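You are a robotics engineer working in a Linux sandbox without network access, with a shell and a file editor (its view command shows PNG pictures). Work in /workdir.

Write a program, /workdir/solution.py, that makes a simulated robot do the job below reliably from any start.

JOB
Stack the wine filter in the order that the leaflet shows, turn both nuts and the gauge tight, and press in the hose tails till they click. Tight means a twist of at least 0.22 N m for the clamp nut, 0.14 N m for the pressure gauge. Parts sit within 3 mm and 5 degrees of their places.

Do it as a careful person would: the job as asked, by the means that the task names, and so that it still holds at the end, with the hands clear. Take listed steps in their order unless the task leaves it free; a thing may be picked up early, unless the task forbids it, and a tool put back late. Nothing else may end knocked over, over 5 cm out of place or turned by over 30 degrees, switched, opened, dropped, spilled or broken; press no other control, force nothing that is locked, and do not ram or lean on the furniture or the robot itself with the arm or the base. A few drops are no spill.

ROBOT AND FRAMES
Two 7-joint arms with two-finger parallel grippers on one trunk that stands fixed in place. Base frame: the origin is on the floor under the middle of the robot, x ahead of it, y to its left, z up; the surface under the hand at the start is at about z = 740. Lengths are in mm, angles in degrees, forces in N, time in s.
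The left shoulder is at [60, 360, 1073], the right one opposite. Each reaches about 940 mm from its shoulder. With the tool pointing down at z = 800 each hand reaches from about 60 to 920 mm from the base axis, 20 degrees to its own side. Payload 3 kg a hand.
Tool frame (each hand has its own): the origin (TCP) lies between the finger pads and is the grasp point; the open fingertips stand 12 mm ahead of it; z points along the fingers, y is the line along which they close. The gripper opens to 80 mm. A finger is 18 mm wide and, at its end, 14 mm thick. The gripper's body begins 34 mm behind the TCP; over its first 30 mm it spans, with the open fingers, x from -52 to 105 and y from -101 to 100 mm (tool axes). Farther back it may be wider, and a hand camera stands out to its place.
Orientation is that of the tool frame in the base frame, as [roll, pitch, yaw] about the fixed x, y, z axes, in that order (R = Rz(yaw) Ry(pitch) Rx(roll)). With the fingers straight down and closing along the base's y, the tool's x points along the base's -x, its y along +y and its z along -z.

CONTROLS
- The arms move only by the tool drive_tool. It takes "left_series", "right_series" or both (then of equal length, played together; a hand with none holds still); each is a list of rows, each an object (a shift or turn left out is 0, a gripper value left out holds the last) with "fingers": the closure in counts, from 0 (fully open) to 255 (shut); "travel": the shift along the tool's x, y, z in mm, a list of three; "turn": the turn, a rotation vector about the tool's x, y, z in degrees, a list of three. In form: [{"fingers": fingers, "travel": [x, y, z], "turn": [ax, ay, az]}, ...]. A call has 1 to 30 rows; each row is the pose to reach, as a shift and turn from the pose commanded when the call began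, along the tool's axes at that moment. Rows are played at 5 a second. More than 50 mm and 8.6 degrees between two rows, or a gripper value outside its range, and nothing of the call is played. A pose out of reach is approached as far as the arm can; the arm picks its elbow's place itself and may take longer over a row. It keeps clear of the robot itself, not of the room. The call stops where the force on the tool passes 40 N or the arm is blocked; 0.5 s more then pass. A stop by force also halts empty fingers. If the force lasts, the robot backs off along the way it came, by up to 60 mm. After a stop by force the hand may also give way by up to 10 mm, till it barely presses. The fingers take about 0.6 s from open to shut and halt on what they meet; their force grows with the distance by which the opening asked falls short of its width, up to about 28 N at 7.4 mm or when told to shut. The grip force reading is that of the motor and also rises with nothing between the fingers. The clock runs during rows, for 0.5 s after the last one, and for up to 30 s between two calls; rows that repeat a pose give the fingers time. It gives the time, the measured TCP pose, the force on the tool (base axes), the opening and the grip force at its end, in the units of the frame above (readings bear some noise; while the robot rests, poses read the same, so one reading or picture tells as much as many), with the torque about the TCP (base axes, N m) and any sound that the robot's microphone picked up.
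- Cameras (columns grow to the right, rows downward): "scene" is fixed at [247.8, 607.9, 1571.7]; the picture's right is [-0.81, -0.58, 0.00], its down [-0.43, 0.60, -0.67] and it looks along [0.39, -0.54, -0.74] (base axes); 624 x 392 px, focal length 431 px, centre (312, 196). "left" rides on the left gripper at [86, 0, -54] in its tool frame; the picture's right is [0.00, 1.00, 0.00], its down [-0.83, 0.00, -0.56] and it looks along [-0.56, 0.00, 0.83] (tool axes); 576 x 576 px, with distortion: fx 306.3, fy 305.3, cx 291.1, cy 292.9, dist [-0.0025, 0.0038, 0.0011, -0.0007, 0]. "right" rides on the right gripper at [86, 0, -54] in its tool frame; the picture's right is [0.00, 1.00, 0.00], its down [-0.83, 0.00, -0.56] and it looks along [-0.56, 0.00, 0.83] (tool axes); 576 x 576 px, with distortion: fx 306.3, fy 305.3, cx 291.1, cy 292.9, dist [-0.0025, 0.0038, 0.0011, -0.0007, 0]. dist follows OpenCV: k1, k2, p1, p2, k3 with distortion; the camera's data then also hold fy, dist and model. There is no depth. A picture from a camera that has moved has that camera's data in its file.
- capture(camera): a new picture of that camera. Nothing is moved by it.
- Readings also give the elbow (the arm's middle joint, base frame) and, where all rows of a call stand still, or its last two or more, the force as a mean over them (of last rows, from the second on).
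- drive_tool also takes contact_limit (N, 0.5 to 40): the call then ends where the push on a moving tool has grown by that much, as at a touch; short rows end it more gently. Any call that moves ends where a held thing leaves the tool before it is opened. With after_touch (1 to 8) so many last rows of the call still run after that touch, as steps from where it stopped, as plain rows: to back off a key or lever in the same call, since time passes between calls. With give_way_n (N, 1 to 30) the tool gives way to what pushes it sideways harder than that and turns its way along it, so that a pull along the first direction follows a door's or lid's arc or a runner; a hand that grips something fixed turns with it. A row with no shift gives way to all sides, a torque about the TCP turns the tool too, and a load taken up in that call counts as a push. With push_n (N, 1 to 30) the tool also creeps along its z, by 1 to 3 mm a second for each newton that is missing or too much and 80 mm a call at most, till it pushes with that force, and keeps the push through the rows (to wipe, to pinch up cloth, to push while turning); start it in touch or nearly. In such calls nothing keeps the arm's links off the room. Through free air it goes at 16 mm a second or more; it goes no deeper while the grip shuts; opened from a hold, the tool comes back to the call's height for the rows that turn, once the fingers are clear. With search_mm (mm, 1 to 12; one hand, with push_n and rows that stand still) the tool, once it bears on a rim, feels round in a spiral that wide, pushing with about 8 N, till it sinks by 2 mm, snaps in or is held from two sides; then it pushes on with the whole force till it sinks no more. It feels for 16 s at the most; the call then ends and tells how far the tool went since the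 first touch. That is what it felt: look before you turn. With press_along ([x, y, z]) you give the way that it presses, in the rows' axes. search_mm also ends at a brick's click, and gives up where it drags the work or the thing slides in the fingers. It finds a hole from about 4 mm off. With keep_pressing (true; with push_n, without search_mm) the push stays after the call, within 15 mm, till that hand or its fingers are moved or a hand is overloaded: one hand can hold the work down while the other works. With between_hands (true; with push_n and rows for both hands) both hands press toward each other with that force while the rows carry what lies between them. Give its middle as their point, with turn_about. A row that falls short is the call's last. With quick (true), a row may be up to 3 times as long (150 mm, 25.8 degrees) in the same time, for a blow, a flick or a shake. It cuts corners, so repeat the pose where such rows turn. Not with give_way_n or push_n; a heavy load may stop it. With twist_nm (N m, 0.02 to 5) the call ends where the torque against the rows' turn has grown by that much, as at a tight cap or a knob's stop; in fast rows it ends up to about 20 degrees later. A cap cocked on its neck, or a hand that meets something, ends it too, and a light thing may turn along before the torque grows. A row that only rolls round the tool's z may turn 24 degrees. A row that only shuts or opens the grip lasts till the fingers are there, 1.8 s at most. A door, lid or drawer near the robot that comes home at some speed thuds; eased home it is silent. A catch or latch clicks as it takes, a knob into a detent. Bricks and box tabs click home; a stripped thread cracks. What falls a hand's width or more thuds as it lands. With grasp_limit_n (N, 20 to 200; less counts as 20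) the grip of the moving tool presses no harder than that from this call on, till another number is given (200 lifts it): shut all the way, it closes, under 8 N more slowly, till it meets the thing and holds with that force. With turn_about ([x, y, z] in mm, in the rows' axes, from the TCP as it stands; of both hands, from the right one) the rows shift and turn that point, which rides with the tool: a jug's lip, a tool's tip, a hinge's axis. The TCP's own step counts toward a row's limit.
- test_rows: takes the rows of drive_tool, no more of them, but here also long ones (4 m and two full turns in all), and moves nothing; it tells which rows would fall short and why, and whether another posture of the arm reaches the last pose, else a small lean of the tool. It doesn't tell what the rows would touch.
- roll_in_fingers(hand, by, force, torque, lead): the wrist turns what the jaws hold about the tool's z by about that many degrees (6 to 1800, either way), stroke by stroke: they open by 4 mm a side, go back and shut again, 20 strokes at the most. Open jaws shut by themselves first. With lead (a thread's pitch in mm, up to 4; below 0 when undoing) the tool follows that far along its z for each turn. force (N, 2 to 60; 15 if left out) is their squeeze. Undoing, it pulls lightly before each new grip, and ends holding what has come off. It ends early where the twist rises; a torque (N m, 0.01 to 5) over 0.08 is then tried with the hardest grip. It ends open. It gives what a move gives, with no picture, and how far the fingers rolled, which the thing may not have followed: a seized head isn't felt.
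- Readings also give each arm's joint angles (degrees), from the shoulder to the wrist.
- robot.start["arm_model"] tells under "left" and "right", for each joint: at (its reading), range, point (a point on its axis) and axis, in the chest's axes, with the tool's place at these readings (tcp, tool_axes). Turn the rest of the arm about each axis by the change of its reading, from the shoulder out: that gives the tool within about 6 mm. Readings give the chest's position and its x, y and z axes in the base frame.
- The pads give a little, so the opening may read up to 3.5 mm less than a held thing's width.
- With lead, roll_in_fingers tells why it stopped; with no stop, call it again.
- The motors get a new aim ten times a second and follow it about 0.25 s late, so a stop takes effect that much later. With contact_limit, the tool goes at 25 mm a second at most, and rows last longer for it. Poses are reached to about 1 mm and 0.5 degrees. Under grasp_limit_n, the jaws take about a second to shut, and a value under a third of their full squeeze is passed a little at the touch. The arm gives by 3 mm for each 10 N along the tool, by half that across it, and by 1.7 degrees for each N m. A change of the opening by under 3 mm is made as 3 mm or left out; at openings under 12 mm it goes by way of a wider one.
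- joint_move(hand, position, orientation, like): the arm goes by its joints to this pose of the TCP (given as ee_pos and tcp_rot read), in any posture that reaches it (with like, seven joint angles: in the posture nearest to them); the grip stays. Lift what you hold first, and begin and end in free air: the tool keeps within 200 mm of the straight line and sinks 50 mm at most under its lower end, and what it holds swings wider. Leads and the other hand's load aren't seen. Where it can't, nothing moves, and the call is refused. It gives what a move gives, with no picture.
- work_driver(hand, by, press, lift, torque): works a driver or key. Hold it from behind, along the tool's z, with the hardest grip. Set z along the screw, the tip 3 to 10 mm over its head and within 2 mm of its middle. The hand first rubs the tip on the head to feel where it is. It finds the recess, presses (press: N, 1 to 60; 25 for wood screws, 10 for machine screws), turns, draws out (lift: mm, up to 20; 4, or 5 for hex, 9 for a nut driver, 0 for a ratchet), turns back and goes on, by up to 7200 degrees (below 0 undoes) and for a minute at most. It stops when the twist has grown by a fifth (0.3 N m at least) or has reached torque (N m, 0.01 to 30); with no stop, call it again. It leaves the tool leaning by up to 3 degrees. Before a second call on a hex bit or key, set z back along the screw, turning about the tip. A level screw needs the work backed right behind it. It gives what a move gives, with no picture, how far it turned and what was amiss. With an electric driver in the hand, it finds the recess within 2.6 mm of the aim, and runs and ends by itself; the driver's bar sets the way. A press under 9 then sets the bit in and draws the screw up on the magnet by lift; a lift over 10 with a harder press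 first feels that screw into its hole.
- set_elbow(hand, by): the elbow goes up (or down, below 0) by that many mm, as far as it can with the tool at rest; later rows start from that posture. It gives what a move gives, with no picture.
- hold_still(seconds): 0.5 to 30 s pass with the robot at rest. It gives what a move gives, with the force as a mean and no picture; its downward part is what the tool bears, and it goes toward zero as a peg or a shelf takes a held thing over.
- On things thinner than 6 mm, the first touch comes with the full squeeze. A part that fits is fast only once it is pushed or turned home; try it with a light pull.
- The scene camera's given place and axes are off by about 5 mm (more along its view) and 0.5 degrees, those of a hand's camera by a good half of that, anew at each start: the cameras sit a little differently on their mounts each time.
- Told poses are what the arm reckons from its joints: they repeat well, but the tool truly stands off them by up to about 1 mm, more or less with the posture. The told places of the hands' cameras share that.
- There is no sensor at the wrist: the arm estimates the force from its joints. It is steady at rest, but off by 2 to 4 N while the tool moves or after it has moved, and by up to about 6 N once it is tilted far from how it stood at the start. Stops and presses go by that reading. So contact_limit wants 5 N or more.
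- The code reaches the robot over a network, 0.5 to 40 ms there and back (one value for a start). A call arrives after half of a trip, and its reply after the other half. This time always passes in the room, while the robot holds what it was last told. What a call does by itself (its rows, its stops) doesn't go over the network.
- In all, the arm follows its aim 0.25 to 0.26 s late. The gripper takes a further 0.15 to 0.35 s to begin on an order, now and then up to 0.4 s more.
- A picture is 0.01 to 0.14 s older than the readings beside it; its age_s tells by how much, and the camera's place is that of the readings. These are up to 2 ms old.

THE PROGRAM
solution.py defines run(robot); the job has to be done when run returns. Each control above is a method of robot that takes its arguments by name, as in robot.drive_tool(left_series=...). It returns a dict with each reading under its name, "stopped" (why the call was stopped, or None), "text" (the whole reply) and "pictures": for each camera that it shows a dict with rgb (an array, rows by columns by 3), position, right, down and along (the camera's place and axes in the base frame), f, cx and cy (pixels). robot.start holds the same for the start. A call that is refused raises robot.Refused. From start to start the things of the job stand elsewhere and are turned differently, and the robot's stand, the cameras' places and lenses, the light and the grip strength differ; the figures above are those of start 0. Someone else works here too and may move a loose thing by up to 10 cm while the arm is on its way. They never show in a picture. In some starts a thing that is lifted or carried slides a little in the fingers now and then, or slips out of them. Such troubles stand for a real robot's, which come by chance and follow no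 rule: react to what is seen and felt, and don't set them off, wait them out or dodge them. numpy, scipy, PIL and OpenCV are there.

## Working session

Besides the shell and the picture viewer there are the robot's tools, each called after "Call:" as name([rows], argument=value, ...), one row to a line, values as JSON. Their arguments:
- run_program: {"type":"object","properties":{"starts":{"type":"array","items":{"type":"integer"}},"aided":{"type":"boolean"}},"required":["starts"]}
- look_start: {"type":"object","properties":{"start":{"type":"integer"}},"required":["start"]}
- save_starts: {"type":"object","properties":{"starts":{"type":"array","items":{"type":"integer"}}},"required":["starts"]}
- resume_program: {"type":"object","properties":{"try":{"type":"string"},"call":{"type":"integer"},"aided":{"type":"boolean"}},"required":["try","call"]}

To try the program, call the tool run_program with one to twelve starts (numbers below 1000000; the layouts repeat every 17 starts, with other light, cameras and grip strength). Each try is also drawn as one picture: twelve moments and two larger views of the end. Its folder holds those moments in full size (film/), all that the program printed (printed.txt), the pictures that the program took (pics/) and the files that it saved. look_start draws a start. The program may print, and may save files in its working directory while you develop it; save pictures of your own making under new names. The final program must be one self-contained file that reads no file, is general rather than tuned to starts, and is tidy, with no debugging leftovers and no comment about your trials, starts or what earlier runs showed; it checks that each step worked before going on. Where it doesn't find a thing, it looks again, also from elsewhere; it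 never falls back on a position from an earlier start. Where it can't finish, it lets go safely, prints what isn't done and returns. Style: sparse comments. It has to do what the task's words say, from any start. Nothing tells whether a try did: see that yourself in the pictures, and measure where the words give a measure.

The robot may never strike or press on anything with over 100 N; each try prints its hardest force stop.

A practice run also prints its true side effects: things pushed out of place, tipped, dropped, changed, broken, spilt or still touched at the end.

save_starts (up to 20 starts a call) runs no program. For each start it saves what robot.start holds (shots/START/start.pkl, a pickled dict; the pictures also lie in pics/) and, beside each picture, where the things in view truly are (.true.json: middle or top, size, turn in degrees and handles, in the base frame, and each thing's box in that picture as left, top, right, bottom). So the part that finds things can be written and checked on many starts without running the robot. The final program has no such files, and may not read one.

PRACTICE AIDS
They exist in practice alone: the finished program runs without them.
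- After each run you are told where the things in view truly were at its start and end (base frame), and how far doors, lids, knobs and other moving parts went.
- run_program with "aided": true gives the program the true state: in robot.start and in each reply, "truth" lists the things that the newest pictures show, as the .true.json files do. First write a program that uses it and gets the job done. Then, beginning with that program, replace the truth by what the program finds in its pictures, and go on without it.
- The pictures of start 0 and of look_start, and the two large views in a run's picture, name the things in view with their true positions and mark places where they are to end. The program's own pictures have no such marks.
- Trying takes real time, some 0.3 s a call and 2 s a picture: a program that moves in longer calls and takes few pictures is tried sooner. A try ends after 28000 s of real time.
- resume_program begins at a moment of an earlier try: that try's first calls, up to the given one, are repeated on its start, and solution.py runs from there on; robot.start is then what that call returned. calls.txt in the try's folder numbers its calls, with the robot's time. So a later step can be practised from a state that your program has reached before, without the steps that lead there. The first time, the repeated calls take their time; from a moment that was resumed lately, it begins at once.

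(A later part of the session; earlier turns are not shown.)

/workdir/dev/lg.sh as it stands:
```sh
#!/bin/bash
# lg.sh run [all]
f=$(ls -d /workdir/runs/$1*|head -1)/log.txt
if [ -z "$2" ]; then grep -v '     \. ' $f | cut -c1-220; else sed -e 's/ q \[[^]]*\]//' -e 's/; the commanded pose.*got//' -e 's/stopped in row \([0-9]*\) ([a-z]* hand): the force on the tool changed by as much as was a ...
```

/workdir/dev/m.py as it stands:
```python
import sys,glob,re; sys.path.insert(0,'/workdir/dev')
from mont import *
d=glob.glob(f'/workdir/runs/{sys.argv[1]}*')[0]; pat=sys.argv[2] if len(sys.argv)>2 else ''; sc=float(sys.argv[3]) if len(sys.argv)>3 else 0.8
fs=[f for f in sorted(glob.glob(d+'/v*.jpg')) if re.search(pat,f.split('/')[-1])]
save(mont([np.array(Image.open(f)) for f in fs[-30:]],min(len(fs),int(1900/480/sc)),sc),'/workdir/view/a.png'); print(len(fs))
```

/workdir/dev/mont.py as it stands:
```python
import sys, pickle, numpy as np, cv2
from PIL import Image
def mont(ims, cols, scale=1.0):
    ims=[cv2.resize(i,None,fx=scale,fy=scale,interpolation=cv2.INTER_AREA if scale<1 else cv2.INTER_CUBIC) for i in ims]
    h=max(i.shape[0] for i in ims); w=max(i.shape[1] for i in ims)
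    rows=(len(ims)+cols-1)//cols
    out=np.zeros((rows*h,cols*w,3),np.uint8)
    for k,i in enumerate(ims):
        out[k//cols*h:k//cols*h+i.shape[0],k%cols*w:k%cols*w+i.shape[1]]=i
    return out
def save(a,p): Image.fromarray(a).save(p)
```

```bash
cd /workdir; for d in runs/022*; do echo $d $(ls -l --time-style=+%T $d/solution.py $d/log.txt | awk '{print $6}'); done; dev/lg.sh 022_start104 all | sed -n '/PLAN white/,$p' | cut -c1-210 | head -90
```

```text
runs/022_start103 13:37:09 13:14:46
runs/022_start104 13:21:34 13:14:48
runs/022_start107 13:21:59 13:14:45
runs/022_start114 13:21:07 13:14:47
[40|80] PLAN white disc [ 600.59 -184.38  759.25] 12.48 (left [ 600.59 -184.38  770.7 ]y-90.0l[0. 0.] 47 9 [662.66 150.03 784.54]y-30.2l[-0.04 -0.06]) stopover None
[41|89]     . r drive 19   [ 398.1 -518.7 1060.3]y-0.1l[-0.  -0.1] F [-0.4  0.6 -0.3] w 79.90 0.00  
[42|89]     . l test_ 21   [ 400.2  520.4 1058. ]y-0.1l[-0.  -0.2] F [ 0.2  0.5 -1.5] w 79.90 0.00  {'every row is in reach': ''}
[43|94]     . l drive 21 48  [ 601.1 -184.4  888. ]y-89.9l[-0.3  0.2] F [-0.5 -0.2 -1.8] w 65.00 0.10  
[45|97]     . l drive 4   [ 601.  -185.   812.8]y-89.9l[0.1 0.1] F [ 0.8  0.7 -2. ] w 65.00 0.10  
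[46|97]   sized white disc [ 600.98 -185.2   759.41] slope 0.15 [0.74 0.9 ]
[46|97]   laid [ 600.98 -185.29  759.29] [0.74 0.91]
[47|98]     . l drive 2   [ 601.3 -184.7  794.8]y-89.9l[ 0.2 -0.4] F [-1.2 -0.3 -1.9] w 65.00 0.10  
[48|99]     . l drive 2   [ 601.2 -185.8  789.6]y-89.9l[ 0.2 -0.4] F [ 0.4 -1.4  1.7] w 65.00 0.00  
[49|100]     . l drive 3  {'contact_limit': 8} [ 600.3 -185.5  770.9]y-89.9l[ 0.2 -0.4] F [-1.2 -0.7 -0.5] w 65.00 0.10  
[50|102]     . l drive 1 118  [ 600.3 -185.5  771. ]y-89.9l[ 0.2 -0.4] F [-1.2 -0.6 -0.5] w 45.60 17.60  
[51|105]     . l drive 15   [664.6 150.7 953.4]y-30.3l[-0.26  0.15] F [-1.4  1.2 -1.2] w 45.60 18.10  
[52|105]   in hand [-0.27 -0.08  0.06] [ 0.43 -0.43  0.01] 0.59 0 1
[52|105]   base [662.87 149.61 739.85]r[-0.02 -0.03  0.02] moved [ 0.16 -0.39  0.31] [0.82] 318.80
[53|107]     . l drive 7   [663.4 149.4 799.9]y-29.9l[ 1.03 -0.02] F [-0.6  1.1 -1.3] w 45.60 17.20  
[54|107]   in hand [-0.1   0.01  0.07] [ 0.22 -0.12  0.01] 0.86 0 1
[54|107]   base [662.96 149.89 740.13]r[ 0.03  0.02 -0.  ] moved [0.09 0.28 0.29] [0.74] 182.50
[54|107]   INJECT [1.3 0.  0. ]
[55|108]     . l drive 2   [664.3 149.8 795.7]y-30.3l[1.3  0.05] F [-1.2 -1.2  0. ] w 45.60 17.50  
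[56|109]     . l drive 2   [664.7 149.6 792.9]y-30.3l[1.35 0.14] F [-0.5  0.  -0.1] w 45.60 17.90  
[57|110]     . l drive 2   [663.7 149.6 790.2]y-30.3l[1.35 0.14] F [-2.4 -0.8 -1. ] w 45.60 17.30  
[58|111]     . l drive 2   [663.7 149.7 789.1]y-30.3l[1.35 0.14] F [-1.4 -0.3  0.8] w 45.60 17.50  
[59|112]     . l drive 2   [664.8 149.9 788. ]y-30.3l[1.35 0.14] F [-0.4 -0.1 -0.4] w 45.60 17.90  
[60|113]     . l drive 2   [664.7 149.9 790. ]y-30.3l[1.3  0.05] F [ 0.3  0.4 -1.4] w 45.60 17.80  
[61|114]     . l drive 2   [664.  150.3 788.5]y-30.3l[1.35 0.14] F [0.5 0.  0.6] w 45.60 17.90  
[62|114]     . l drive 2   [664.1 150.1 787.2]y-30.3l[1.35 0.14] F [-0.6 -0.1 -0.6] w 45.60 17.80  
[62|114]   over [1.19 0.3  1.27] [ 0.04 -0.02 -0.31]
[63|116]     . l drive 4  {'contact_limit': 7} [663.9 150.1 785.2]y-30.3l[1.35 0.14] F [-0.6  1.1  0.2] w 45.60 17.60 TOUCH 4 
[63|116]   down [0.99 0.3  3.77] [ 0.04 -0.02 -0.31]
[64|117]     . l drive 1 80  [664.1 149.2 785.3]y-30.3l[1.3  0.05] F [-2.3 -0.8 -0.2] w 54.70 0.10  
[65|119]     . l drive 5   [664.4 149.8 834.3]y-30.3l[1.35 0.14] F [-3.7 -0.8 -2. ] w 54.70 0.00  
[66|119]   base [662.99 149.73 740.01]r[0.03 0.01 0.03] moved [ 0.04 -0.16 -0.12] [0.77] 183.30
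[66|119]   placed white disc [-0.46 -0.69 -0.57] [ 0.49 -0.26  0.  ] [0.84 0.82] 0.84 through 0.00 [0.95]
[66|119]   absent blue plate 0.00 through 0.00 [0.]
[67|120]     . l drive 1   [663.4 149.  790.5]y-30.4l[1.35 0.13] F [ 0.7 -0.3 -1.4] w 54.70 0.10  
[68|121]     . l drive 4 57  [663.2 149.7 794.3]y-49.9l[-0.06  0.08] F [-0.3 -0.3 -1.2] w 61.70 0.10  
[69|122]     . l drive 2   [663.3 149.9 794.4]y-49.7l[-0.06  0.08] F [-1.1 -0.8 -1.5] w 61.70 0.00  
[70|123]     . l drive 2   [663.3 149.6 789.8]y-49.7l[-0.06  0.08] F [ 1.   0.  -2.8] w 61.70 0.00  
[71|124]     . l drive 2   [663.2 149.7 788.9]y-49.7l[-0.06  0.08] F [ 0.3 -0.3 -0.9] w 61.70 0.00  
[72|126]     . l drive 5  {'contact_limit': 5} [663.5 149.7 784.5]y-49.7l[-0.06  0.08] F [-0.4  0.6 -2.2] w 61.70 0.10 TOUCH 5 
[72|126]   settle [ 0.5  -0.01  0.69]
[73|127]     . l drive 1 112  [663.5 149.7 784.5]y-49.7l[-0.06  0.08] F [-0.4  1.  -2.2] w 44.60 0.00  
[74|128]     . l drive 1 77  [663.  149.7 784.5]y-49.7l[-0.06  0.08] F [-0.5  0.9 -0.5] w 55.70 0.00  
[75|131]     . l drive 12 57  [665.1 158.5 794.5]y-128.4l[-1.2  -0.71] F [-0.2 15.6  1.2] w 61.70 0.10  
[76|132]     . l drive 2   [665.5 151.2 795.4]y-130.2l[-0.48  0.67] F [ 6.9 15.5  3.1] w 61.70 0.00  
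[77|133]     . l drive 2   [666.  152.1 794.4]y-130.3l[0.06 0.08] F [ 9.5 20.3  8.8] w 61.70 0.10  
[78|134]     . l drive 2   [666.4 152.2 793. ]y-130.4l[ 0.25 -0.48] F [15.  23.9 16.7] w 61.70 0.00  
[79|135]     . l drive 2   [665.1 150.9 787.4]y-130.5l[ 0.23 -0.19] F [18.3 23.7 18.5] w 61.70 0.00  
[80|136]     . l drive 2   [665.  151.2 787.1]y-130.7l[ 0.3  -0.26] F [21.8 24.5 21.3] w 61.70 0.00  
[81|136]     . l drive 2   [664.7 150.7 786.9]y-130.6l[ 0.02 -0.28] F [-2.  -0.1 -1.3] w 61.70 0.00 stopped in row 2 (left hand): the force on the tool passed its limit at 40 N (the readings are from after the 
[81|136] SETBACK the left arm was stopped: stopped in row 2 (left hand): the force on the tool passed its limit at 40 N (the readings are from after the stop); the commanded pose is now the measured one
[82|138]     . l drive 4   [665.6 149.9 954.8]y-130.7l[ 0.24 -0.34] F [-2.5 -1.4 -0.7] w 61.70 0.10  {'stops so far': '1, the hardest at 40 N'}
[83|143]     . l drive 23 0  [696.4 150.3 880.4]y0.0l[-0.2 15. ] F [-0.4 -0.7 -1. ] w 79.70 0.20  {'stops so far': '1, the hardest at 40 N'}
[84|143]   base [661.   149.85 739.97]r[ 0.   -0.01 -0.29] moved [-2.    0.12 -0.04] [0.1] 227.80
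[84|143]   base [689.77 136.92 740.2 ]r[ -0.01  -0.01 -23.28] moved [-0.01  0.01  0.04] [0.61] 286.10
[84|143]   placed white disc [ 0.2 -1.  -1.1] [0.64 0.11 0.  ] [0.84 0.77] 0.84 through 0.00 [0.99]
[84|143]   absent blue plate 0.00 through 0.95 [0.]
[84|143] checkpoint 84 1
[85|145]     . l drive 2   [696.4 150.3 955.2]y0.0l[-0.1 14.9] F [-0.8 -0.7 -0.1] w 79.70 0.10  {'stops so far': '1, the hardest at 40 N'}
[85|145] PLAN blue plate [709.33 540.44 747.4 ] 6.74 (left [709.33 540.44 754.5 ]y-32.9l[0. 0.] 58 9 [689.76 136.93 786.5 ]y51.6l[-0.01 -0.01]) stopover None
[86|145]     . l test_ 15   [696.4 150.3 955.2]y0.0l[-0.1 14.9] F [-0.8 -0.7 -0.1] w 79.70 0.10  {'every row is in reach': ''}
[87|148]     . l drive 14 13  [709.  540.1 870.7]y-33.0l[0.16 0.25] F [-1.6  0.9  0.1] w 75.60 0.10  {'stops so far': '1, the hardest at 40 N'}
[89|150]     . l drive 4   [709.7 540.8 795.9]y-33.0l[ 0.31 -0.08] F [-1.1 -0.1 -0.3] w 75.60 0.10  {'stops so far': '1, the hardest at 40 N'}
[90|150]   sized blue plate [709.39 541.05 747.26] slope 0.44 [0.91 0.88]
[90|150]   laid [709.32 541.12 747.39] [0.91 0.87]
[91|152]     . l drive 2   [709.  541.2 779.4]y-33.0l[-0.19 -0.11] F [-0.4 -1.4 -0.4] w 75.60 0.10  {'stops so far': '1, the hardest at 40 N'}
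[92|153]     . l drive 3  {'contact_limit': 8} [709.1 541.3 753.9]y-33.0l[-0.19 -0.11] F [ 0.9 -1.8 -1.6] w 75.60 0.00  {'stops so far': '1, the hardest at 40 N'}
[93|155]     . l drive 1 255  [709.1 541.4 753.9]y-33.0l[-0.19 -0.11] F [ 0.6 -1.8 -1.5] w 57.60 30.00  {'stops so far': '1, the hardest at 40 N'}
[94|159]     . l drive 19   [691.5 137.  955.8]y51.8l[-0.08  0.06] F [-1.9  1.4 -1. ] w 57.60 29.90  {'stops so far': '1, the hardest at 40 N'}
[95|159]   in hand [-0.14 -0.05 -0.23] [-0.17 -0.18 -0.1 ] 0.76 0 1
[95|159]   base [689.89 136.7  740.06]r[ -0.03  -0.02 -23.35] moved [ 0.12 -0.22 -0.14] [0.74] 181.90
[96|161]     . l drive 5   [689.5 136.6 906.6]y51.4l[-0.05 -0.22] F [ 0.9 -0.3  0.6] w 57.60 29.10  {'stops so far': '1, the hardest at 40 N'}
[97|161]   in hand [ 0.02  0.   -0.01] [-0.06  0.04 -0.03] 0.76 0 1
[97|161]   base [689.79 136.89 740.06]r[ -0.04  -0.02 -23.41] moved [-0.11  0.19 -0.  ] [0.8] 170.00
[98|162]     . l drive 2   [689.5 136.4 902.7]y51.4l[-0.61 -0.28] F [ 1.1 -0.7 -1.5] w 57.60 29.70  {'stops so far': '1, the hardest at 40 N'}
[99|163]     . l drive 2   [689.3 137.1 899.7]y51.4l[-0.61 -0.28] F [ 0.9 -0.9 -2.2] w 57.60 29.60  {'stops so far': '1, the hardest at 40 N'}
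[100|164]     . l drive 2   [689.9 136.9 897.2]y51.4l[-0.61 -0.28] F [ 0.1 -1.1 -0.6] w 57.60 30.20  {'stops so far': '1, the hardest at 40 N'}
[101|165]     . l drive 2   [689.7 137.1 895.5]y51.4l[-0.55 -0.2 ] F [-0.3 -0.6 -1.5] w 57.60 30.00  {'stops so far': '1, the hardest at 40 N'}
[102|166]     . l drive 2   [689.5 136.8 894.6]y51.4l[-0.55 -0.2 ] F [-0.8  1.6 -2.1] w 57.60 29.70  {'stops so far': '1, the hardest at 40 N'}
[102|166]   over [0.03 0.1  1.86] [-0.29  0.05  0.12]
[103|172]     . l drive 11  {'contact_limit': 7} [689.4 136.3 786.1]y51.5l[-0.33 -0.25] F [-0.7  0.4  2.6] w 57.60 30.00  {'stops so far': '1, the hardest at 40 N'}
[103|172]   down [-0.07 -0.4   0.56] [-0.07  0.01  0.22]
[104|173]     . l drive 1 45  [689.3 136.3 786.1]y51.5l[-0.27 -0.17] F [ 0.4  0.5 -1.4] w 65.50 0.10  {'stops so far': '1, the hardest at 40 N'}
[105|175]     . l drive 6   [689.  137.5 910.8]y51.5l[-0.27 -0.17] F [ 0.9 -0.7  0.1] w 65.50 0.10  {'stops so far': '1, the hardest at 40 N'}
[106|175]   base [689.68 136.82 740.15]r[ -0.05  -0.05 -23.36] moved [-0.11 -0.07  0.08] [0.78] 214.00
[106|175]   placed blue plate [-0.35 -0.43 -0.18] [-0.67 -0.26 -0.01] [0.82 0.82] 0.82 through 0.66 [0.87]
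[106|175]   absent white disc 0.00 through 1.00 [0.]
[106|175] SETBACK the blue plate isn't on the filter
[107|176]     . l drive 1   [688.8 137.1 954.8]y51.4l[-0.27 -0.17] F [-2.2  0.3 -1.5] w 65.50 0.10  {'stops so far': '1, the hardest at 40 N'}
[108|180]     . l drive 13 0  [694.  136.8 889.8]y-0.2l[-0.3 -0.1] F [-1.5  0.3  1.6] w 79.70 0.10  {'stops so far': '1, the hardest at 40 N'}
```

```bash
cd /workdir; for r in 103 104 107 114; do echo == $r; dev/lg.sh 022_start$r | grep -E "placed|absent|INJECT|SETBACK|settle| down " | cut -c1-150 | awk '!/absent blue|absent yellow/' | head -$([ $r = 103 ] && echo 100 || echo 9); done; python dev/m.py 022_start103 'placed' 0.6
```

```text
== 103
[54|110]   INJECT [1.3 0.  0. ]
[58|115]   down [ 0.99 -0.26  2.78] [ 0.5  -0.08  0.07]
[61|118]   placed white disc [-0.19 -0.88 -0.5 ] [ 0.27 -0.15 -0.  ] [0.81 0.71] 0.81 through 0.00 [0.98]
[72|129]   settle [-0.58  0.12  0.87]
[82|141]   settle [-0.18  0.32  0.77]
[86|145]   placed white disc [-0.13 -0.55 -1.44] [ 0.04 -1.19  0.  ] [0.88 0.69] 0.88 through 0.00 [1.]
[103|173]   down [-0.22 -0.28  0.46] [ 0.3   0.08 -0.08]
[106|176]   placed blue plate [-0.44 -0.01  0.17] [-0.09 -0.06 -0.01] [0.81 0.81] 0.81 through 0.49 [0.85]
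[106|176]   absent white disc 0.00 through 1.00 [0.]
[119|194] SETBACK the left arm was stopped: stopped in row 4 (left hand): the held thing left the tool; the commanded pose is now the measured one
[122|200]   placed white disc [-0.61 -0.65  0.08] [ 0.53  0.53 -0.  ] [0.98 0.93] 0.98 through 0.00 [0.9]
[139|228]   down [0.54 0.09 0.47] [ 0.   -0.27 -0.18]
[142|231]   placed yellow plate [-0.38  0.28  0.22] [-0.17 -0.06 -0.05] [0.81 0.81] 0.81 through 0.29 [0.74]
[142|231]   absent black disc 0.00 through 1.00 [0.]
[153|248] SETBACK the left arm was stopped: stopped in row 5 (left hand): the held thing left the tool; the commanded pose is now the measured one
[155|252]   placed black disc [-0.07 -0.01  1.77] [3.13 1.83 0.  ] [0. 0.] 0.00 through 1.00 [0.]
[174|292]   INJECT [-1.41 -0.51  0.  ]
[181|299]   down [-0.85 -0.36  2.85] [-0.07 -0.19  0.33]
[184|302]   placed black disc [0.86 0.8  1.09] [-1.51  0.8   0.  ] [0.69 0.74] 0.74 through 0.00 [0.77]
[195|313]   settle [0.61 0.   0.89]
[203|324]   settle [-0.09  0.1   0.99]
[207|328]   placed black disc [ 0.63 -0.49  1.35] [1.77 1.49 0.  ] [0.54 0.61] 0.61 through 0.00 [0.76]
[225|361]   down [0.13 0.56 0.09] [ 0.03 -0.06  0.13]
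[228|364]   placed blue plate [ 0.37 -0.19 -0.45] [ 0.29 -0.14 -0.04] [0.81 0.81] 0.81 through 0.23 [0.79]
[228|364]   absent brown disc 0.00 through 0.98 [0.]
[243|393]   INJECT [ 1.25 -2.17  0.  ]
[252|403]   down [ 1.46 -1.49  2.89] [-0.13 -0.04  0.03]
[255|405]   placed brown disc [ 0.08 -0.05  1.16] [-0.09 -1.23  0.  ] [0.83 0.78] 0.83 through 0.00 [0.81]
[265|415]   settle [-0.09  0.18  0.7 ]
[273|426]   settle [-0.09 -0.32  0.7 ]
[277|430]   placed brown disc [-0.81 -0.9  -1.35] [-0.53 -0.2   0.  ] [0.95 0.79] 0.95 through 0.00 [0.83]
[295|457]   down [-0.29 -0.41  0.13] [-0.14 -0.01 -0.14]
[298|460]   placed yellow plate [0.2  0.05 0.35] [ 0.07  0.05 -0.05] [0.77 0.77] 0.77 through 0.29 [0.7]
[298|460]   absent brown disc 0.00 through 1.00 [0.]
[312|479]   INJECT [-2.06  2.45  0.  ]
[321|488]   down [-1.79  2.81  3.35] [-0.18 -0.06  0.04]
[324|491]   placed brown disc [-0.04  0.82  1.47] [ 0.39 -0.54 -0.  ] [0.72 0.77] 0.77 through 0.00 [0.88]
[324|491]   absent head plate 0.08 through 0.93 [0.24]
[334|501]   settle [ 0.   -0.18  1.1 ]
[341|511]   settle [ 0.2  -0.08  0.6 ]
[345|515]   placed brown disc [0.5  0.36 1.97] [ 0.89 -0.    0.  ] [0.69 0.78] 0.78 through 0.00 [0.84]
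[345|515]   absent head plate 0.08 through 0.95 [0.16]
[365|546]   down [ 0.53 -0.39 -0.01] [0.17 0.12 0.09]
[368|549]   placed head plate [ 0.18 -0.75 -0.19] [-0.28 -0.   -0.05] [0.62 0.62] 0.62 through 0.12 [0.86]
[368|549]   absent spacer 0.22 through 0.15 [0.53]
[385|581]   down [-0.67 -0.17 14.04] [-0.18  0.21  0.15]
[389|586]   placed spacer [ 0.05 -0.17 -0.59] [0.21 0.33 0.  ] [0.6 0.6] 0.60 through 0.14 [0.68]
[389|586]   absent spacer 0.10 through 0.89 [0.25]
[407|617]   down [-0.24  0.17  0.19] [-0.05  0.29  0.03]
[411|624]   placed spacer [ 0.29  0.13 -0.9 ] [-0.41 -0.94 -0.  ] [0.66 0.66] 0.66 through 0.06 [0.63]
[411|624]   absent nut 0.00 through 0.00 [0.]
[429|652]   down [-0.17  0.23  8.41] [-0.07  0.09 -0.07]
[433|656]   placed nut [-0.15 -0.03  7.88] [ 0.81 -0.03  0.  ] [0.24 0.64] 0.64 through 0.13 [0.92]
[453|679]   down [-0.11 -0.22  7.88] [-0.09  0.1  -0.13]
[457|684]   placed nut [-0.07 -0.04  7.56] [0.47 0.01 0.  ] [0.25 0.65] 0.65 through 0.07 [0.93]
[457|684]   absent gauge 0.03 through 0.96 [0.1]
[475|711]   down [ 0.52 -0.26  4.02] [-0.08 -0.01  0.16]
[479|718]   placed gauge [ 0.45 -0.13  2.49] [1.59 1.23 0.  ] [0.37 0.77] 0.77 through 0.24 [0.77]
[479|718]   absent red tail 0.20 through 0.81 [0.35]
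[502|752]   down [-0.15  0.9   9.37] [-0.3  -0.04 -0.23]
[510|773]   placed red tail [ 0.09 -0.24 -0.26] [ 0.04 -0.05 -0.  ] [0.72 0.5 ] 0.72 through 0.35 [0.77]
[510|773]   absent green tail 0.14 through 0.88 [0.34]
[543|860]   down [-0.46  0.2  11.23] [-0.33 -0.2  -0.09]
[549|876]   placed green tail [ 0.05 -0.    0.22] [-0.02 -0.19  0.  ] [0.63 0.44] 0.63 through 0.23 [0.78]
== 104
[54|107]   INJECT [1.3 0.  0. ]
[63|116]   down [0.99 0.3  3.77] [ 0.04 -0.02 -0.31]
[66|119]   placed white disc [-0.46 -0.69 -0.57] [ 0.49 -0.26  0.  ] [0.84 0.82] 0.84 through 0.00 [0.95]
[72|126]   settle [ 0.5  -0.01  0.69]
[81|136] SETBACK the left arm was stopped: stopped in row 2 (left hand): the force on the tool passed its limit at 40 N (the readings are from after t
[84|143]   placed white disc [ 0.2 -1.  -1.1] [0.64 0.11 0.  ] [0.84 0.77] 0.84 through 0.00 [0.99]
[103|172]   down [-0.07 -0.4   0.56] [-0.07  0.01  0.22]
[106|175]   placed blue plate [-0.35 -0.43 -0.18] [-0.67 -0.26 -0.01] [0.82 0.82] 0.82 through 0.66 [0.87]
[106|175]   absent white disc 0.00 through 1.00 [0.]
== 107
[51|105] SETBACK the left arm was stopped: stopped in row 12 (left hand): the held thing left the tool; the commanded pose is now the measured one
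[53|109]   placed white disc [-0.1   1.45  5.55] [-0.77  0.35 -0.  ] [0.83 0.88] 0.88 through 1.00 [0.47]
[66|127]   INJECT [1.3 0.  0. ]
[70|132]   down [1.76 0.52 3.27] [ 0.1  -0.18  0.13]
[73|134]   placed white disc [ 0.19 -0.82 -0.77] [ 0.27 -0.21  0.  ] [0.8  0.63] 0.80 through 0.00 [0.98]
[84|146]   settle [0.42 0.35 0.57]
[93|156] SETBACK the left arm was stopped: stopped in row 2 (left hand): the force on the tool passed its limit at 40 N (the readings are from after t
[96|163]   placed white disc [-0.04 -1.1  -1.24] [0.58 0.42 0.  ] [0.81 0.75] 0.81 through 0.00 [0.99]
[113|190]   down [ 0.03 -0.13  0.19] [ 0.36 -0.04  0.18]
== 114
[53|102]   INJECT [1.3 0.  0. ]
[57|107]   down [1.93 0.13 4.81] [-0.41  0.1   0.17]
[60|109]   placed white disc [ 0.05 -0.81 -0.93] [ 0.13  0.71 -0.  ] [0.83 0.73] 0.83 through 0.00 [0.98]
[66|116]   settle [-0.07  0.    0.84]
[69|121] SETBACK the right arm was stopped: stopped in row 11 (right hand): the force on the tool passed its limit at 40 N (the readings are from afte
[72|127]   placed white disc [-0.32 -0.75 -0.17] [ 1.19  0.68 -0.  ] [0.84 0.79] 0.84 through 0.00 [0.95]
[90|159]   down [ 0.02  0.61 -0.08] [-0.28 -0.08  0.12]
[93|161]   placed blue plate [ 0.35  0.02 -0.5 ] [-0.01  0.14  0.21] [0.75 0.75] 0.75 through 0.57 [0.85]
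[93|161]   absent white disc 0.00 through 0.84 [0.]
22
```

View /workdir/view/a.png

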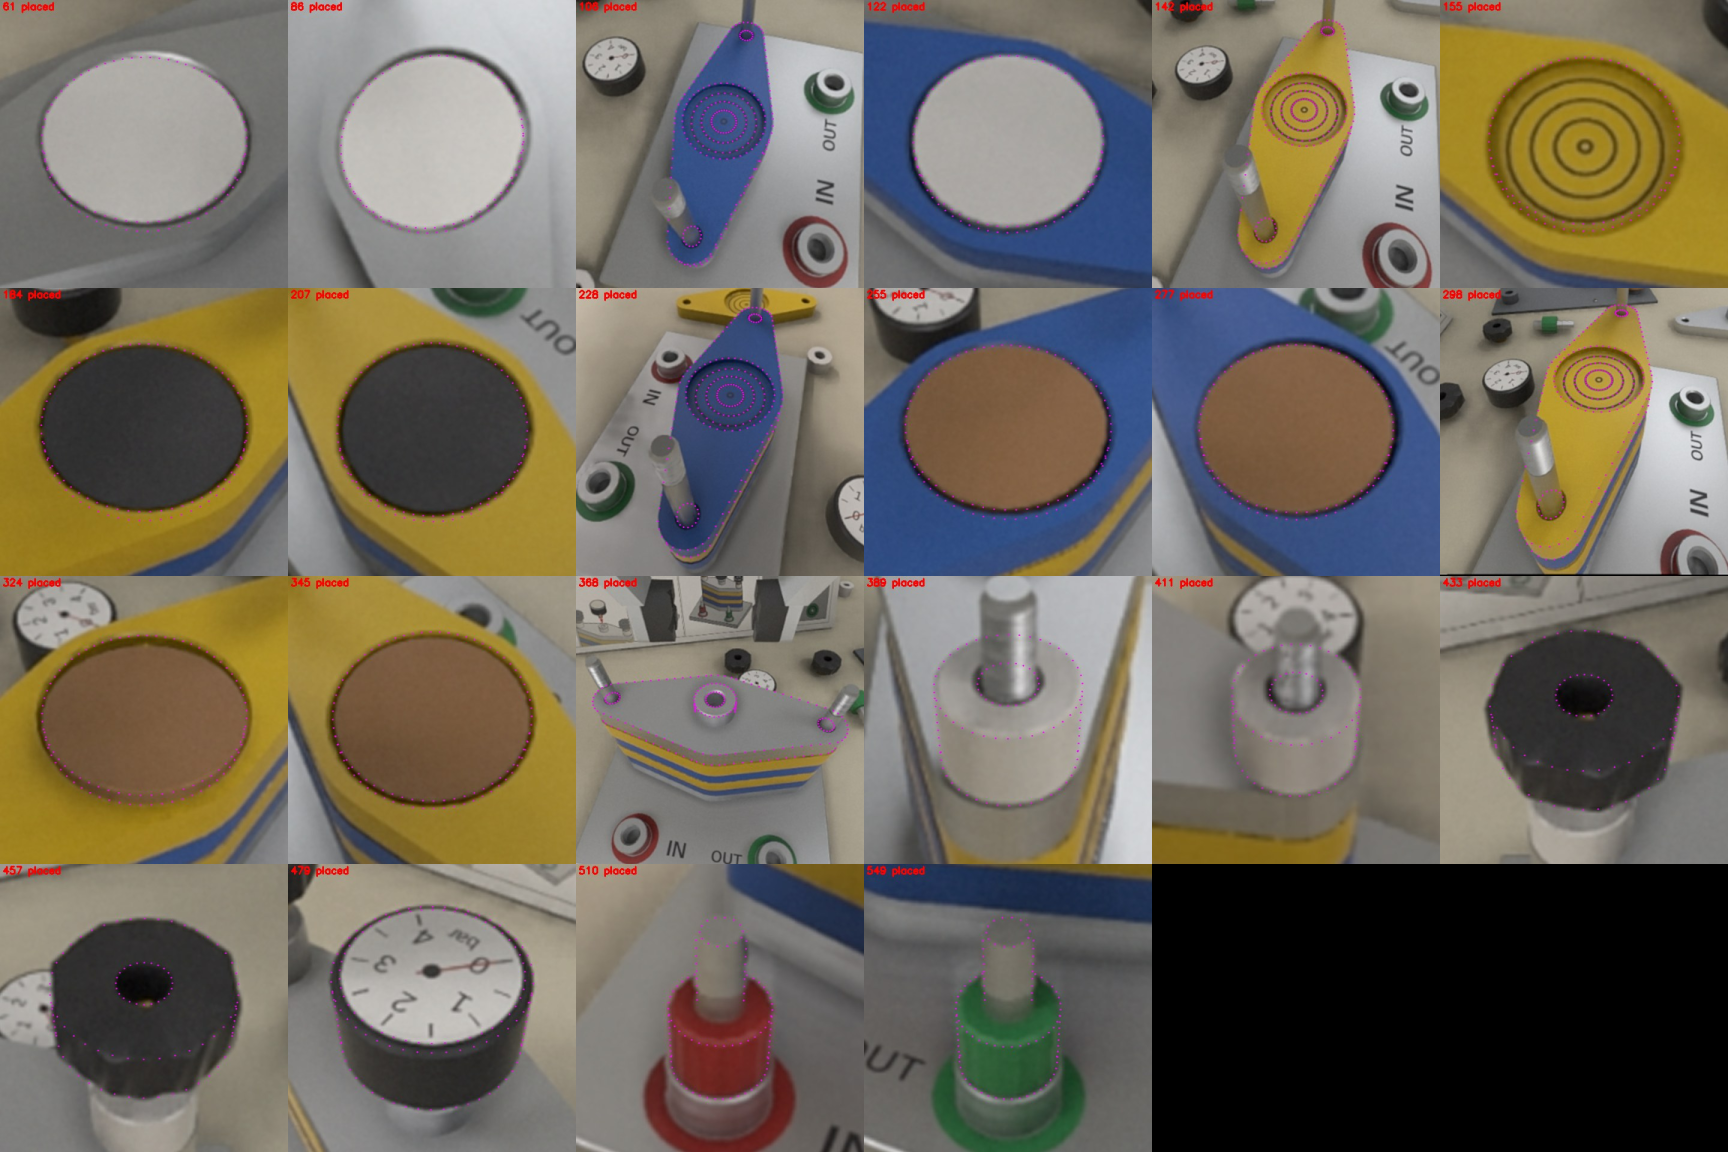

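```bash
cd /workdir; dev/lg.sh 022_start103 all | sed -n '/^\[10[7-9]|/,/^\[122|/p;/^\[14[4-9]|/,/^\[172|/p' | cut -c1-200 | head -64; dev/lg.sh 022_start107 all | sed -n '/^\[40|/,/^\[53|/p' | cut -c1-200
```

```text
[107|177]     . l drive 1   [640.9 189.5 955.9]y-99.1l[ 0.69 -0.11] F [1.6 0.5 2.3] w 65.50 0.00  
[107|177] PLAN white disc [614.23 -98.66 759.25] 10.41 (left [614.23 -98.66 770.7 ]y-60.0l[0. 0.] 47 9 [641.23 189.73 798.8 ]y-60.5l[0.   0.05]) stopover None
[108|177]     . l test_ 12   [640.9 189.5 955.9]y-99.1l[ 0.69 -0.11] F [1.6 0.5 2.3] w 65.50 0.00  {'every row is in reach': ''}
[109|182]     . l drive 12 48  [613.5 -98.7 885.5]y-60.2l[-0.24  0.21] F [ 0.4 -0.9  1.7] w 65.50 0.00  
[111|185]     . l drive 4   [614.3 -98.8 813.1]y-59.8l[ 0.19 -0.12] F [ 1.7 -0.4  2. ] w 65.50 0.00  
[112|185]   sized white disc [614.37 -98.88 758.27] slope 0.35 [0.72 0.88]
[112|185]   laid [614.08 -98.36 759.02] [0.73 0.75]
[113|186]     . l drive 2   [614.9 -97.5 794.3]y-59.8l[ 0.19 -0.12] F [0.  0.2 1.4] w 65.50 0.20  
[114|187]     . l drive 2   [613.3 -98.5 789.8]y-59.8l[ 0.19 -0.12] F [ 2.1 -0.6  2.2] w 65.50 0.10  
[115|188]     . l drive 3  {'contact_limit': 8} [614.2 -98.6 770.4]y-59.8l[ 0.19 -0.12] F [0.7 0.3 1.5] w 65.50 0.10  
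[116|190]     . l drive 1 118  [614.3 -98.6 770.4]y-59.8l[-0.15  0.26] F [0.8 0.  2. ] w 45.20 19.00  
[117|193]     . l drive 14   [641.1 189.4 955.7]y-60.7l[ 0.19 -0.13] F [ 0.9 -1.   1. ] w 45.20 18.30  
[118|193]   in hand [-1.14  0.12  0.58] [-0.36  1.16  0.02] 0.59 0 1
[118|193]   base [641.23 189.93 738.69]r[  0.02  -0.01 -23.09] moved [ 0.05  0.2  -0.1 ] [0.77] 222.00
[119|194]     . l drive 7   [640.9 190.3 839.7]y-60.8l[-0.67 -0.03] F [1.4 0.2 1.6] w 42.90 0.10 stopped in row 4 (left hand): the held thing left the tool; the commanded pose is now the measured one 
[119|194] SETBACK the left arm was stopped: stopped in row 4 (left hand): the held thing left the tool; the commanded pose is now the measured one
[120|196]     . l drive 3   [640.5 190.8 954.9]y-60.8l[-0.71 -0.17] F [1.5 0.6 2.3] w 42.50 0.10  
[121|200]     . l drive 14 0  [644.9 189.8 899.1]y-0.0l[0.  0.1] F [ 1.2 -0.2  2.2] w 79.60 0.10  
[122|200]   base [640.97 190.29 738.96]r[  0.02   0.03 -23.1 ] moved [-0.26  0.36  0.27] [0.74] 212.80
[144|232]     . l test_ 14   [640.3 190.2 955.3]y-97.9l[-9.62  1.23] F [ 2.5 -0.1 -0.4] w 65.50 0.00  {'every row is in reach': ''}
[145|238]     . l drive 14 48  [ 544.6 -203.1  885.5]y-105.0l[-0.07  0.12] F [ 0.9 -0.3  1. ] w 65.50 0.00  
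[147|241]     . l drive 4   [ 548.6 -201.   812.4]y-105.0l[-0.07  0.12] F [ 0.8 -0.3  0.6] w 65.50 0.00  
[148|241]   sized black disc [ 547.64 -203.11  757.19] slope 0.36 [0.75 0.73]
[148|241]   laid [ 548.19 -202.18  759.15] [0.58 0.44]
[149|242]     . l drive 2   [ 548.3 -202.   795.4]y-105.0l[-0.07  0.12] F [1.4 0.3 1.5] w 65.50 0.00  
[150|243]     . l drive 2   [ 548.4 -202.   790.1]y-105.0l[-0.07  0.12] F [1.3 0.9 1.5] w 65.50 0.10  
[151|245]     . l drive 3  {'contact_limit': 8} [ 548.1 -202.5  769.9]y-105.0l[ 0.24 -0.27] F [ 1.5 -0.6  2.7] w 65.50 0.00  
[152|246]     . l drive 1 118  [ 548.1 -202.4  770.3]y-105.0l[ 0.24 -0.27] F [ 1.7 -0.1  1.7] w 45.20 18.70  
[153|248]     . l drive 16   [ 553.7 -181.2  955.2]y-102.8l[ 0.03 -0.31] F [0.7 0.9 1.6] w 42.50 0.10 stopped in row 5 (left hand): the held thing left the tool; the commanded pose is now the measured
[153|248] SETBACK the left arm was stopped: stopped in row 5 (left hand): the held thing left the tool; the commanded pose is now the measured one
[154|252]     . l drive 18 0  [644.9 190.  913.9]y-0.0l[-0.2 -0.1] F [1.6 0.3 1.7] w 79.60 0.10  
[155|252]   base [640.82 190.02 738.89]r[  0.02  -0.02 -23.  ] moved [-0.6   0.26 -0.1 ] [0.76] 204.40
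[155|252]   placed black disc [-0.07 -0.01  1.77] [3.13 1.83 0.  ] [0. 0.] 0.00 through 1.00 [0.]
[155|252]   absent blue plate 0.00 through 0.97 [0.]
[156|256]     . l drive 12   [ 399.6  519.4 1061.7]y-0.2l[ 0.3 -0. ] F [ 1.2 -2.5  1.6] w 79.60 0.10  
[157|259]     . r drive 13 0  [ 558.8 -187.8  989.5]y-49.9l[11.34  9.82] F [-1.4  0.4  0.7] w 80.00 0.00  
[159|263]     . r drive 19 0  [ 559.1 -174.8  990.6]y49.6l[-11.14   9.75] F [-1.3  0.3 -0.5] w 80.00 0.00  
[160|263] world: leaflet [831. 180. 744.]r[ -2.88 -59.95  -4.99] tray [ 640.01 -134.77  738.16]r[-0.01  0.06  0.02]
[160|263]     yellow plate [681.21 350.75 747.4 ] 0 0.95
[160|263]     blue plate [404.61 272.07 747.4 ] 0 0.90
[160|263]     brown disc [550.14 -68.39 759.25] 0 0.90
[160|263]     brown disc [ 613.27 -169.41  759.25] 0 0.87
[160|263]     head plate [444.08  40.83 752.85] 0 0.86
[160|263]     nut [769.15 127.58 750.  ] 0 0.84
[160|263]     nut [738.71  23.69 750.  ] 0 0.84
[160|263]     black disc [ 544.91 -201.62  759.25] 0 0.80
[160|263]     red tail [ 603.69 -348.94  750.8 ] 90 0.78
[160|263]     spacer [887.79 -90.32 747.9 ] 0 0.76
[160|263]     gauge [709.37 129.19 759.5 ] 0 0.74
[160|263]     spacer [732.87 263.22 747.9 ] 0 0.70
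[160|263]     green tail [673.23  20.51 750.8 ] 90 0.70
[160|263] PLAN black disc [ 544.91 -201.62  759.25] 10.56 (left [ 544.91 -201.62  770.7 ]y-105.0l[0. 0.] 47 9 [640.79 190.01 813.89]y-60.5l[ 0.01 -0.02]) stopover None
[161|272]     . r drive 11   [ 400.6 -521.  1060.5]y0.1l[-0.1 -0.2] F [-0.3  1.5  0.3] w 80.00 0.10  
[162|272]     . l test_ 21   [ 400.5  519.1 1061.4]y-0.2l[ 0.4 -0. ] F [ 2.2 -0.2  1.7] w 79.60 0.00  {'every row is in reach': ''}
[163|277]     . l drive 21 48  [ 547.4 -201.2  887.9]y-104.7l[-0.1   0.03] F [1.1 2.2 1.6] w 64.70 0.20  
[165|281]     . l drive 4   [ 546.9 -199.5  812.8]y-105.2l[-0.1   0.03] F [2.6 0.2 1.2] w 64.70 0.10  
[166|281]   sized black disc [ 546.63 -200.67  757.9 ] slope 0.66 [0.72 0.72]
[166|281]   laid [ 546.91 -200.14  759.13] [0.6  0.55]
[167|282]     . l drive 2   [ 546.9 -200.2  794.4]y-104.7l[-0.12 -0.07] F [ 2.3 -0.1  2. ] w 64.70 0.00  
[168|283]     . l drive 2   [ 547.1 -200.4  790.1]y-104.7l[-0.12 -0.07] F [ 1.4 -0.4  1.9] w 64.70 0.10  
[169|285]     . l drive 3  {'contact_limit': 8} [ 547.  -199.9  770.3]y-104.7l[-0.1   0.03] F [ 0.8 -1.2  1.6] w 64.70 0.00  
[170|286]     . l drive 1 118  [ 547.  -199.8  770.1]y-104.7l[-0.1   0.03] F [ 0.8 -1.3  1.5] w 45.20 18.90  
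[171|290]     . l drive 16   [641.6 188.8 955.6]y-60.7l[ 0.32 -0.16] F [2.6 0.7 0.8] w 45.20 18.50  
[172|290]   in hand [-1.03  0.25  0.68] [-0.17  0.63  0.01] 0.59 0 1
[40|80]     . r drive 1   [694.8  90.  954.8]y131.2l[15.41 13.22] F [ 0.7  0.  -0.4] w 80.10 0.00  
[40|80] PLAN white disc [ 599.86 -181.23  759.25] 10.43 (left [ 599.86 -181.23  770.7 ]y-105.0l[0. 0.] 47 9 [663.05 149.73 784.94]y-30.2l[-0.07 -0.06]) stopover None
[41|88]     . r drive 19   [ 400.6 -519.5 1062.3]y-0.0l[-0.1  0. ] F [-0.8  0.2  1.5] w 80.10 0.10  
[42|88]     . l test_ 21   [ 399.4  519.9 1058.7]y0.2l[-0.2 -0.2] F [ 1.3 -0.7  2.3] w 80.10 0.10  {'every row is in reach': ''}
[43|93]     . l drive 21 48  [ 597.7 -181.1  884.1]y-105.1l[0.17 0.26] F [0.8 0.8 1.9] w 65.10 0.00  
[45|98]     . l drive 4   [ 600.9 -180.3  812.8]y-105.1l[0.03 0.1 ] F [0.4 0.5 0.8] w 65.10 0.00  
[46|98]   sized white disc [ 600.19 -180.61  759.05] slope 0.64 [0.77 0.88]
[46|98]   laid [ 600.24 -180.49  759.15] [0.77 0.83]
[47|99]     . l drive 2   [ 599.5 -180.4  794.1]y-105.1l[-0.01 -0.41] F [0.8 1.1 1.4] w 65.10 0.00  
[48|100]     . l drive 2   [ 600.6 -180.6  790.1]y-105.1l[-0.01 -0.41] F [1.9 0.9 1.6] w 65.10 0.10  
[49|101]     . l drive 3  {'contact_limit': 8} [ 600.3 -180.7  770.5]y-105.1l[-0.01 -0.41] F [0.8 0.2 2.8] w 65.10 0.00  
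[50|102]     . l drive 1 118  [ 600.3 -180.7  770.5]y-105.1l[-0.01 -0.41] F [0.8 0.2 2.8] w 45.30 17.50  
[51|105]     . l drive 17   [647.9  70.2 954.6]y-48.0l[-0.22 -0.2 ] F [0.4 0.  1. ] w 43.50 0.10 stopped in row 12 (left hand): the held thing left the tool; the commanded pose is now the measured one
[51|105] SETBACK the left arm was stopped: stopped in row 12 (left hand): the held thing left the tool; the commanded pose is now the measured one
[52|109]     . l drive 13 0  [697.4 149.6 879.5]y0.0l[-0.1 14.9] F [0.  0.  1.5] w 80.10 0.00  
[53|109]   base [663.14 150.14 739.76]r[ 0.02 -0.02 -0.01] moved [ 0.05  0.45 -0.18] [0.74] 228.30
```

```bash
cd /workdir; for r in 103 104 107 114; do echo == $r; dev/lg.sh 022_start$r | grep -E "PLAN|in hand|pushed|searched" | sed 's/^\(\S*\) PLAN \([a-z ]*\) \[[^]]*\] \([0-9.inf]*\) (\([a-z]*\).*/\1 \2 \3 \4/' | cut -c1-100; done
```

```text
== 103
[40|79] white disc 12.38 left
[52|107]   in hand [ 0.09  0.06 -0.43] [-0.28  1.12  0.01] 0.54 0 45
[54|110]   in hand [-0.6   0.36  0.91] [-0.45 -1.55  0.02] 0.73 0 1
[87|146] blue plate 7.58 left
[97|162]   in hand [-0.48  0.29  4.75] [ 0.12 -0.2  -1.03] 0.71 1 2
[99|163]   in hand [-0.    0.01 -0.  ] [ 0.04  0.   -0.  ] 0.77 0 1
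[107|177] white disc 10.41 left
[118|193]   in hand [-1.14  0.12  0.58] [-0.36  1.16  0.02] 0.59 0 1
[123|201] yellow plate 14.63 left
[133|217]   in hand [0.05 0.31 0.18] [-0.02 -0.35  0.12] 0.69 0 1
[135|219]   in hand [ 0.01  0.06 -0.25] [-0.2   0.22  0.07] 0.57 0 1
[143|232] black disc 10.49 left
[160|263] black disc 10.56 left
[172|290]   in hand [-1.03  0.25  0.68] [-0.17  0.63  0.01] 0.59 0 1
[174|292]   in hand [-0.17  0.11  0.43] [-0.01 -1.02  0.  ] 0.64 0 1
[208|329] blue plate 11.21 right
[219|351]   in hand [-0.7   0.13  0.49] [-0.22 -0.47  0.26] 0.67 0 1
[221|352]   in hand [-0.03  0.05 -0.01] [-0.2  -0.03  0.08] 0.64 0 1
[229|365] brown disc 9.74 left
[241|391]   in hand [-1.06  0.38  0.59] [-0.28  0.65  0.01] 0.62 0 1
[243|393]   in hand [-0.26  0.06  0.44] [-0.04 -0.97  0.  ] 0.70 0 1
[278|431] yellow plate 17.66 left
[288|446]   in hand [-0.48  0.26  0.69] [ 0.01 -0.44  0.13] 0.55 6 7
[290|448]   in hand [-0.    0.02 -0.  ] [ 0.01 -0.   -0.03] 0.55 6 45
[299|461] brown disc 9.74 left
[310|477]   in hand [-1.08  0.17  0.67] [ 0.05  0.77 -0.  ] 0.63 0 1
[312|479]   in hand [-0.04  0.02  0.27] [ 0.21 -0.85 -0.01] 0.65 0 1
[346|516] head plate 9.68 left
[356|533]   in hand [-0.39  0.33  0.76] [-0.68  0.04  3.26] 0.40 0 45
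[358|535]   in hand [ 0.12 -0.08  0.15] [0.42 0.42 1.23] 0.50 0 45
[369|550] spacer 14.51 left
[379|573]   in hand [-1.93  0.22  1.49] [ 0.06 -2.25 -0.02] 0.53 4 45
[381|575]   in hand [ 0.23  0.08 -0.16] [-0.03  0.91  0.02] 0.66 0 1
[386|583]   pushed [ 0.03 -0.47 -0.36] [-0.36  0.29  0.15]
[390|588] spacer 33.76 right
[401|609]   in hand [-0.25  0.1   0.68] [-0.04 -0.38 -0.14] 0.66 0 1
[403|611]   in hand [-0.22 -0.07  0.17] [ 0.03 -0.07  0.12] 0.65 0 1
[411|624] nut 1.75 left
[422|644]   in hand [-0.32  0.25  0.52] [ 0.16 -0.06 -0.  ] 0.67 0 1
[424|645]   in hand [-0.21  0.03  0.13] [ 0.04 -0.1   0.  ] 0.67 0 1
[434|657] nut 2.20 left
[444|670]   in hand [-0.42  0.27  0.1 ] [ 0.09  0.39 -0.  ] 0.68 0 1
[446|671]   in hand [-0.09  0.05  0.05] [ 0.02 -0.15 -0.  ] 0.66 0 1
[458|685] gauge 5.99 left
[468|703]   in hand [-0.07  0.3   0.17] [0.04 0.41 0.  ] 0.66 0 1
[470|705]   in hand [-0.02  0.02  0.01] [-0.01 -0.01  0.  ] 0.63 0 1
[480|719] red tail 23.02 right
[491|740]   in hand [ 1.32 -0.01  1.2 ] [0.01 3.31 0.09] 0.47 0 1
[493|742]   in hand [-2.33  0.2   3.23] [ 0.   -0.46  0.01] 0.44 1 2
[503|758]   searched [ 1.65 -0.4   3.17] [ 0.51 -0.54  0.03]
[511|774] green tail 39.18 right
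[522|823]   in hand [-0.36  0.1   0.58] [0.   0.04 0.05] 0.62 0 1
[526|829] green tail 22.70 left
[537|853]   in hand [-0.43  0.16  0.49] [ 0.04 -0.26  0.3 ] 0.55 0 1
[539|855]   in hand [ 0.03  0.04 -0.09] [-0.01 -0.05 -0.09] 0.59 0 1
[544|865]   searched [ 0.24 -0.1   5.73] [ 0.23  0.35 -0.09]
== 104
[40|80] white disc 12.48 left
[52|105]   in hand [-0.27 -0.08  0.06] [ 0.43 -0.43  0.01] 0.59 0 1
[54|107]   in hand [-0.1   0.01  0.07] [ 0.22 -0.12  0.01] 0.86 0 1
[85|145] blue plate 6.74 left
[95|159]   in hand [-0.14 -0.05 -0.23] [-0.17 -0.18 -0.1 ] 0.76 0 1
[97|161]   in hand [ 0.02  0.   -0.01] [-0.06  0.04 -0.03] 0.76 0 1
[109|180] blue plate 9.11 left
[119|192]   in hand [-0.25 -0.09 -0.01] [-0.07 -0.22 -0.  ] 0.77 0 1
[121|194]   in hand [0.01 0.02 0.  ] [-0.07  0.03 -0.01] 0.76 0 1
[126|204]   pushed [ 0.08  0.15 15.23] [-0.16  0.35  0.07]
== 107
[40|80] white disc 10.43 left
[53|109] white disc 12.79 left
[64|125]   in hand [-0.63  0.34  0.15] [-0.45 -0.7  -0.01] 0.67 0 1
[66|127]   in hand [-0.09 -0.11  0.11] [-0.25 -0.09 -0.02] 0.73 0 1
[97|165] blue plate 7.02 left
[107|179]   in hand [-0.08  0.16 -0.04] [-0.19 -0.2  -0.06] 0.72 0 1
[109|181]   in hand [ 0.01 -0.01 -0.01] [0.01 0.   0.  ] 0.73 0 1
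[119|198] blue plate 11.66 left
[129|213]   in hand [-0.16  0.15 -0.  ] [-0.22 -0.13 -0.1 ] 0.72 0 1
[131|214]   in hand [-0.05  0.01  0.03] [-0.03 -0.01  0.03] 0.72 0 1
[137|225]   pushed [ 0.17  0.46 14.82] [-0.02  0.37  0.12]
== 114
[40|81] white disc 10.73 right
[51|100]   in hand [-0.65 -0.33  0.11] [ 0.56 -0.38  0.01] 0.58 0 1
[53|102]   in hand [ 0.1   0.03 -0.12] [ 0.32 -0.2   0.01] 0.75 0 1
[73|129] blue plate 5.93 left
[84|148]   in hand [-0.33  0.38  0.2 ] [ 0.19 -0.25  0.08] 0.77 0 1
[86|149]   in hand [ 0.04  0.02 -0.04] [-0.01  0.02 -0.02] 0.77 0 1
[96|166] blue plate 6.64 left
[106|179]   in hand [-0.4   0.38 -0.47] [ 0.2  -0.25  0.08] 0.78 0 1
[108|180]   in hand [ 0.02  0.01 -0.03] [-0.04  0.01 -0.01] 0.77 0 1
[114|191]   pushed [ 0.17 -0.38 15.03] [ 0.07  0.24 -0.29]
```

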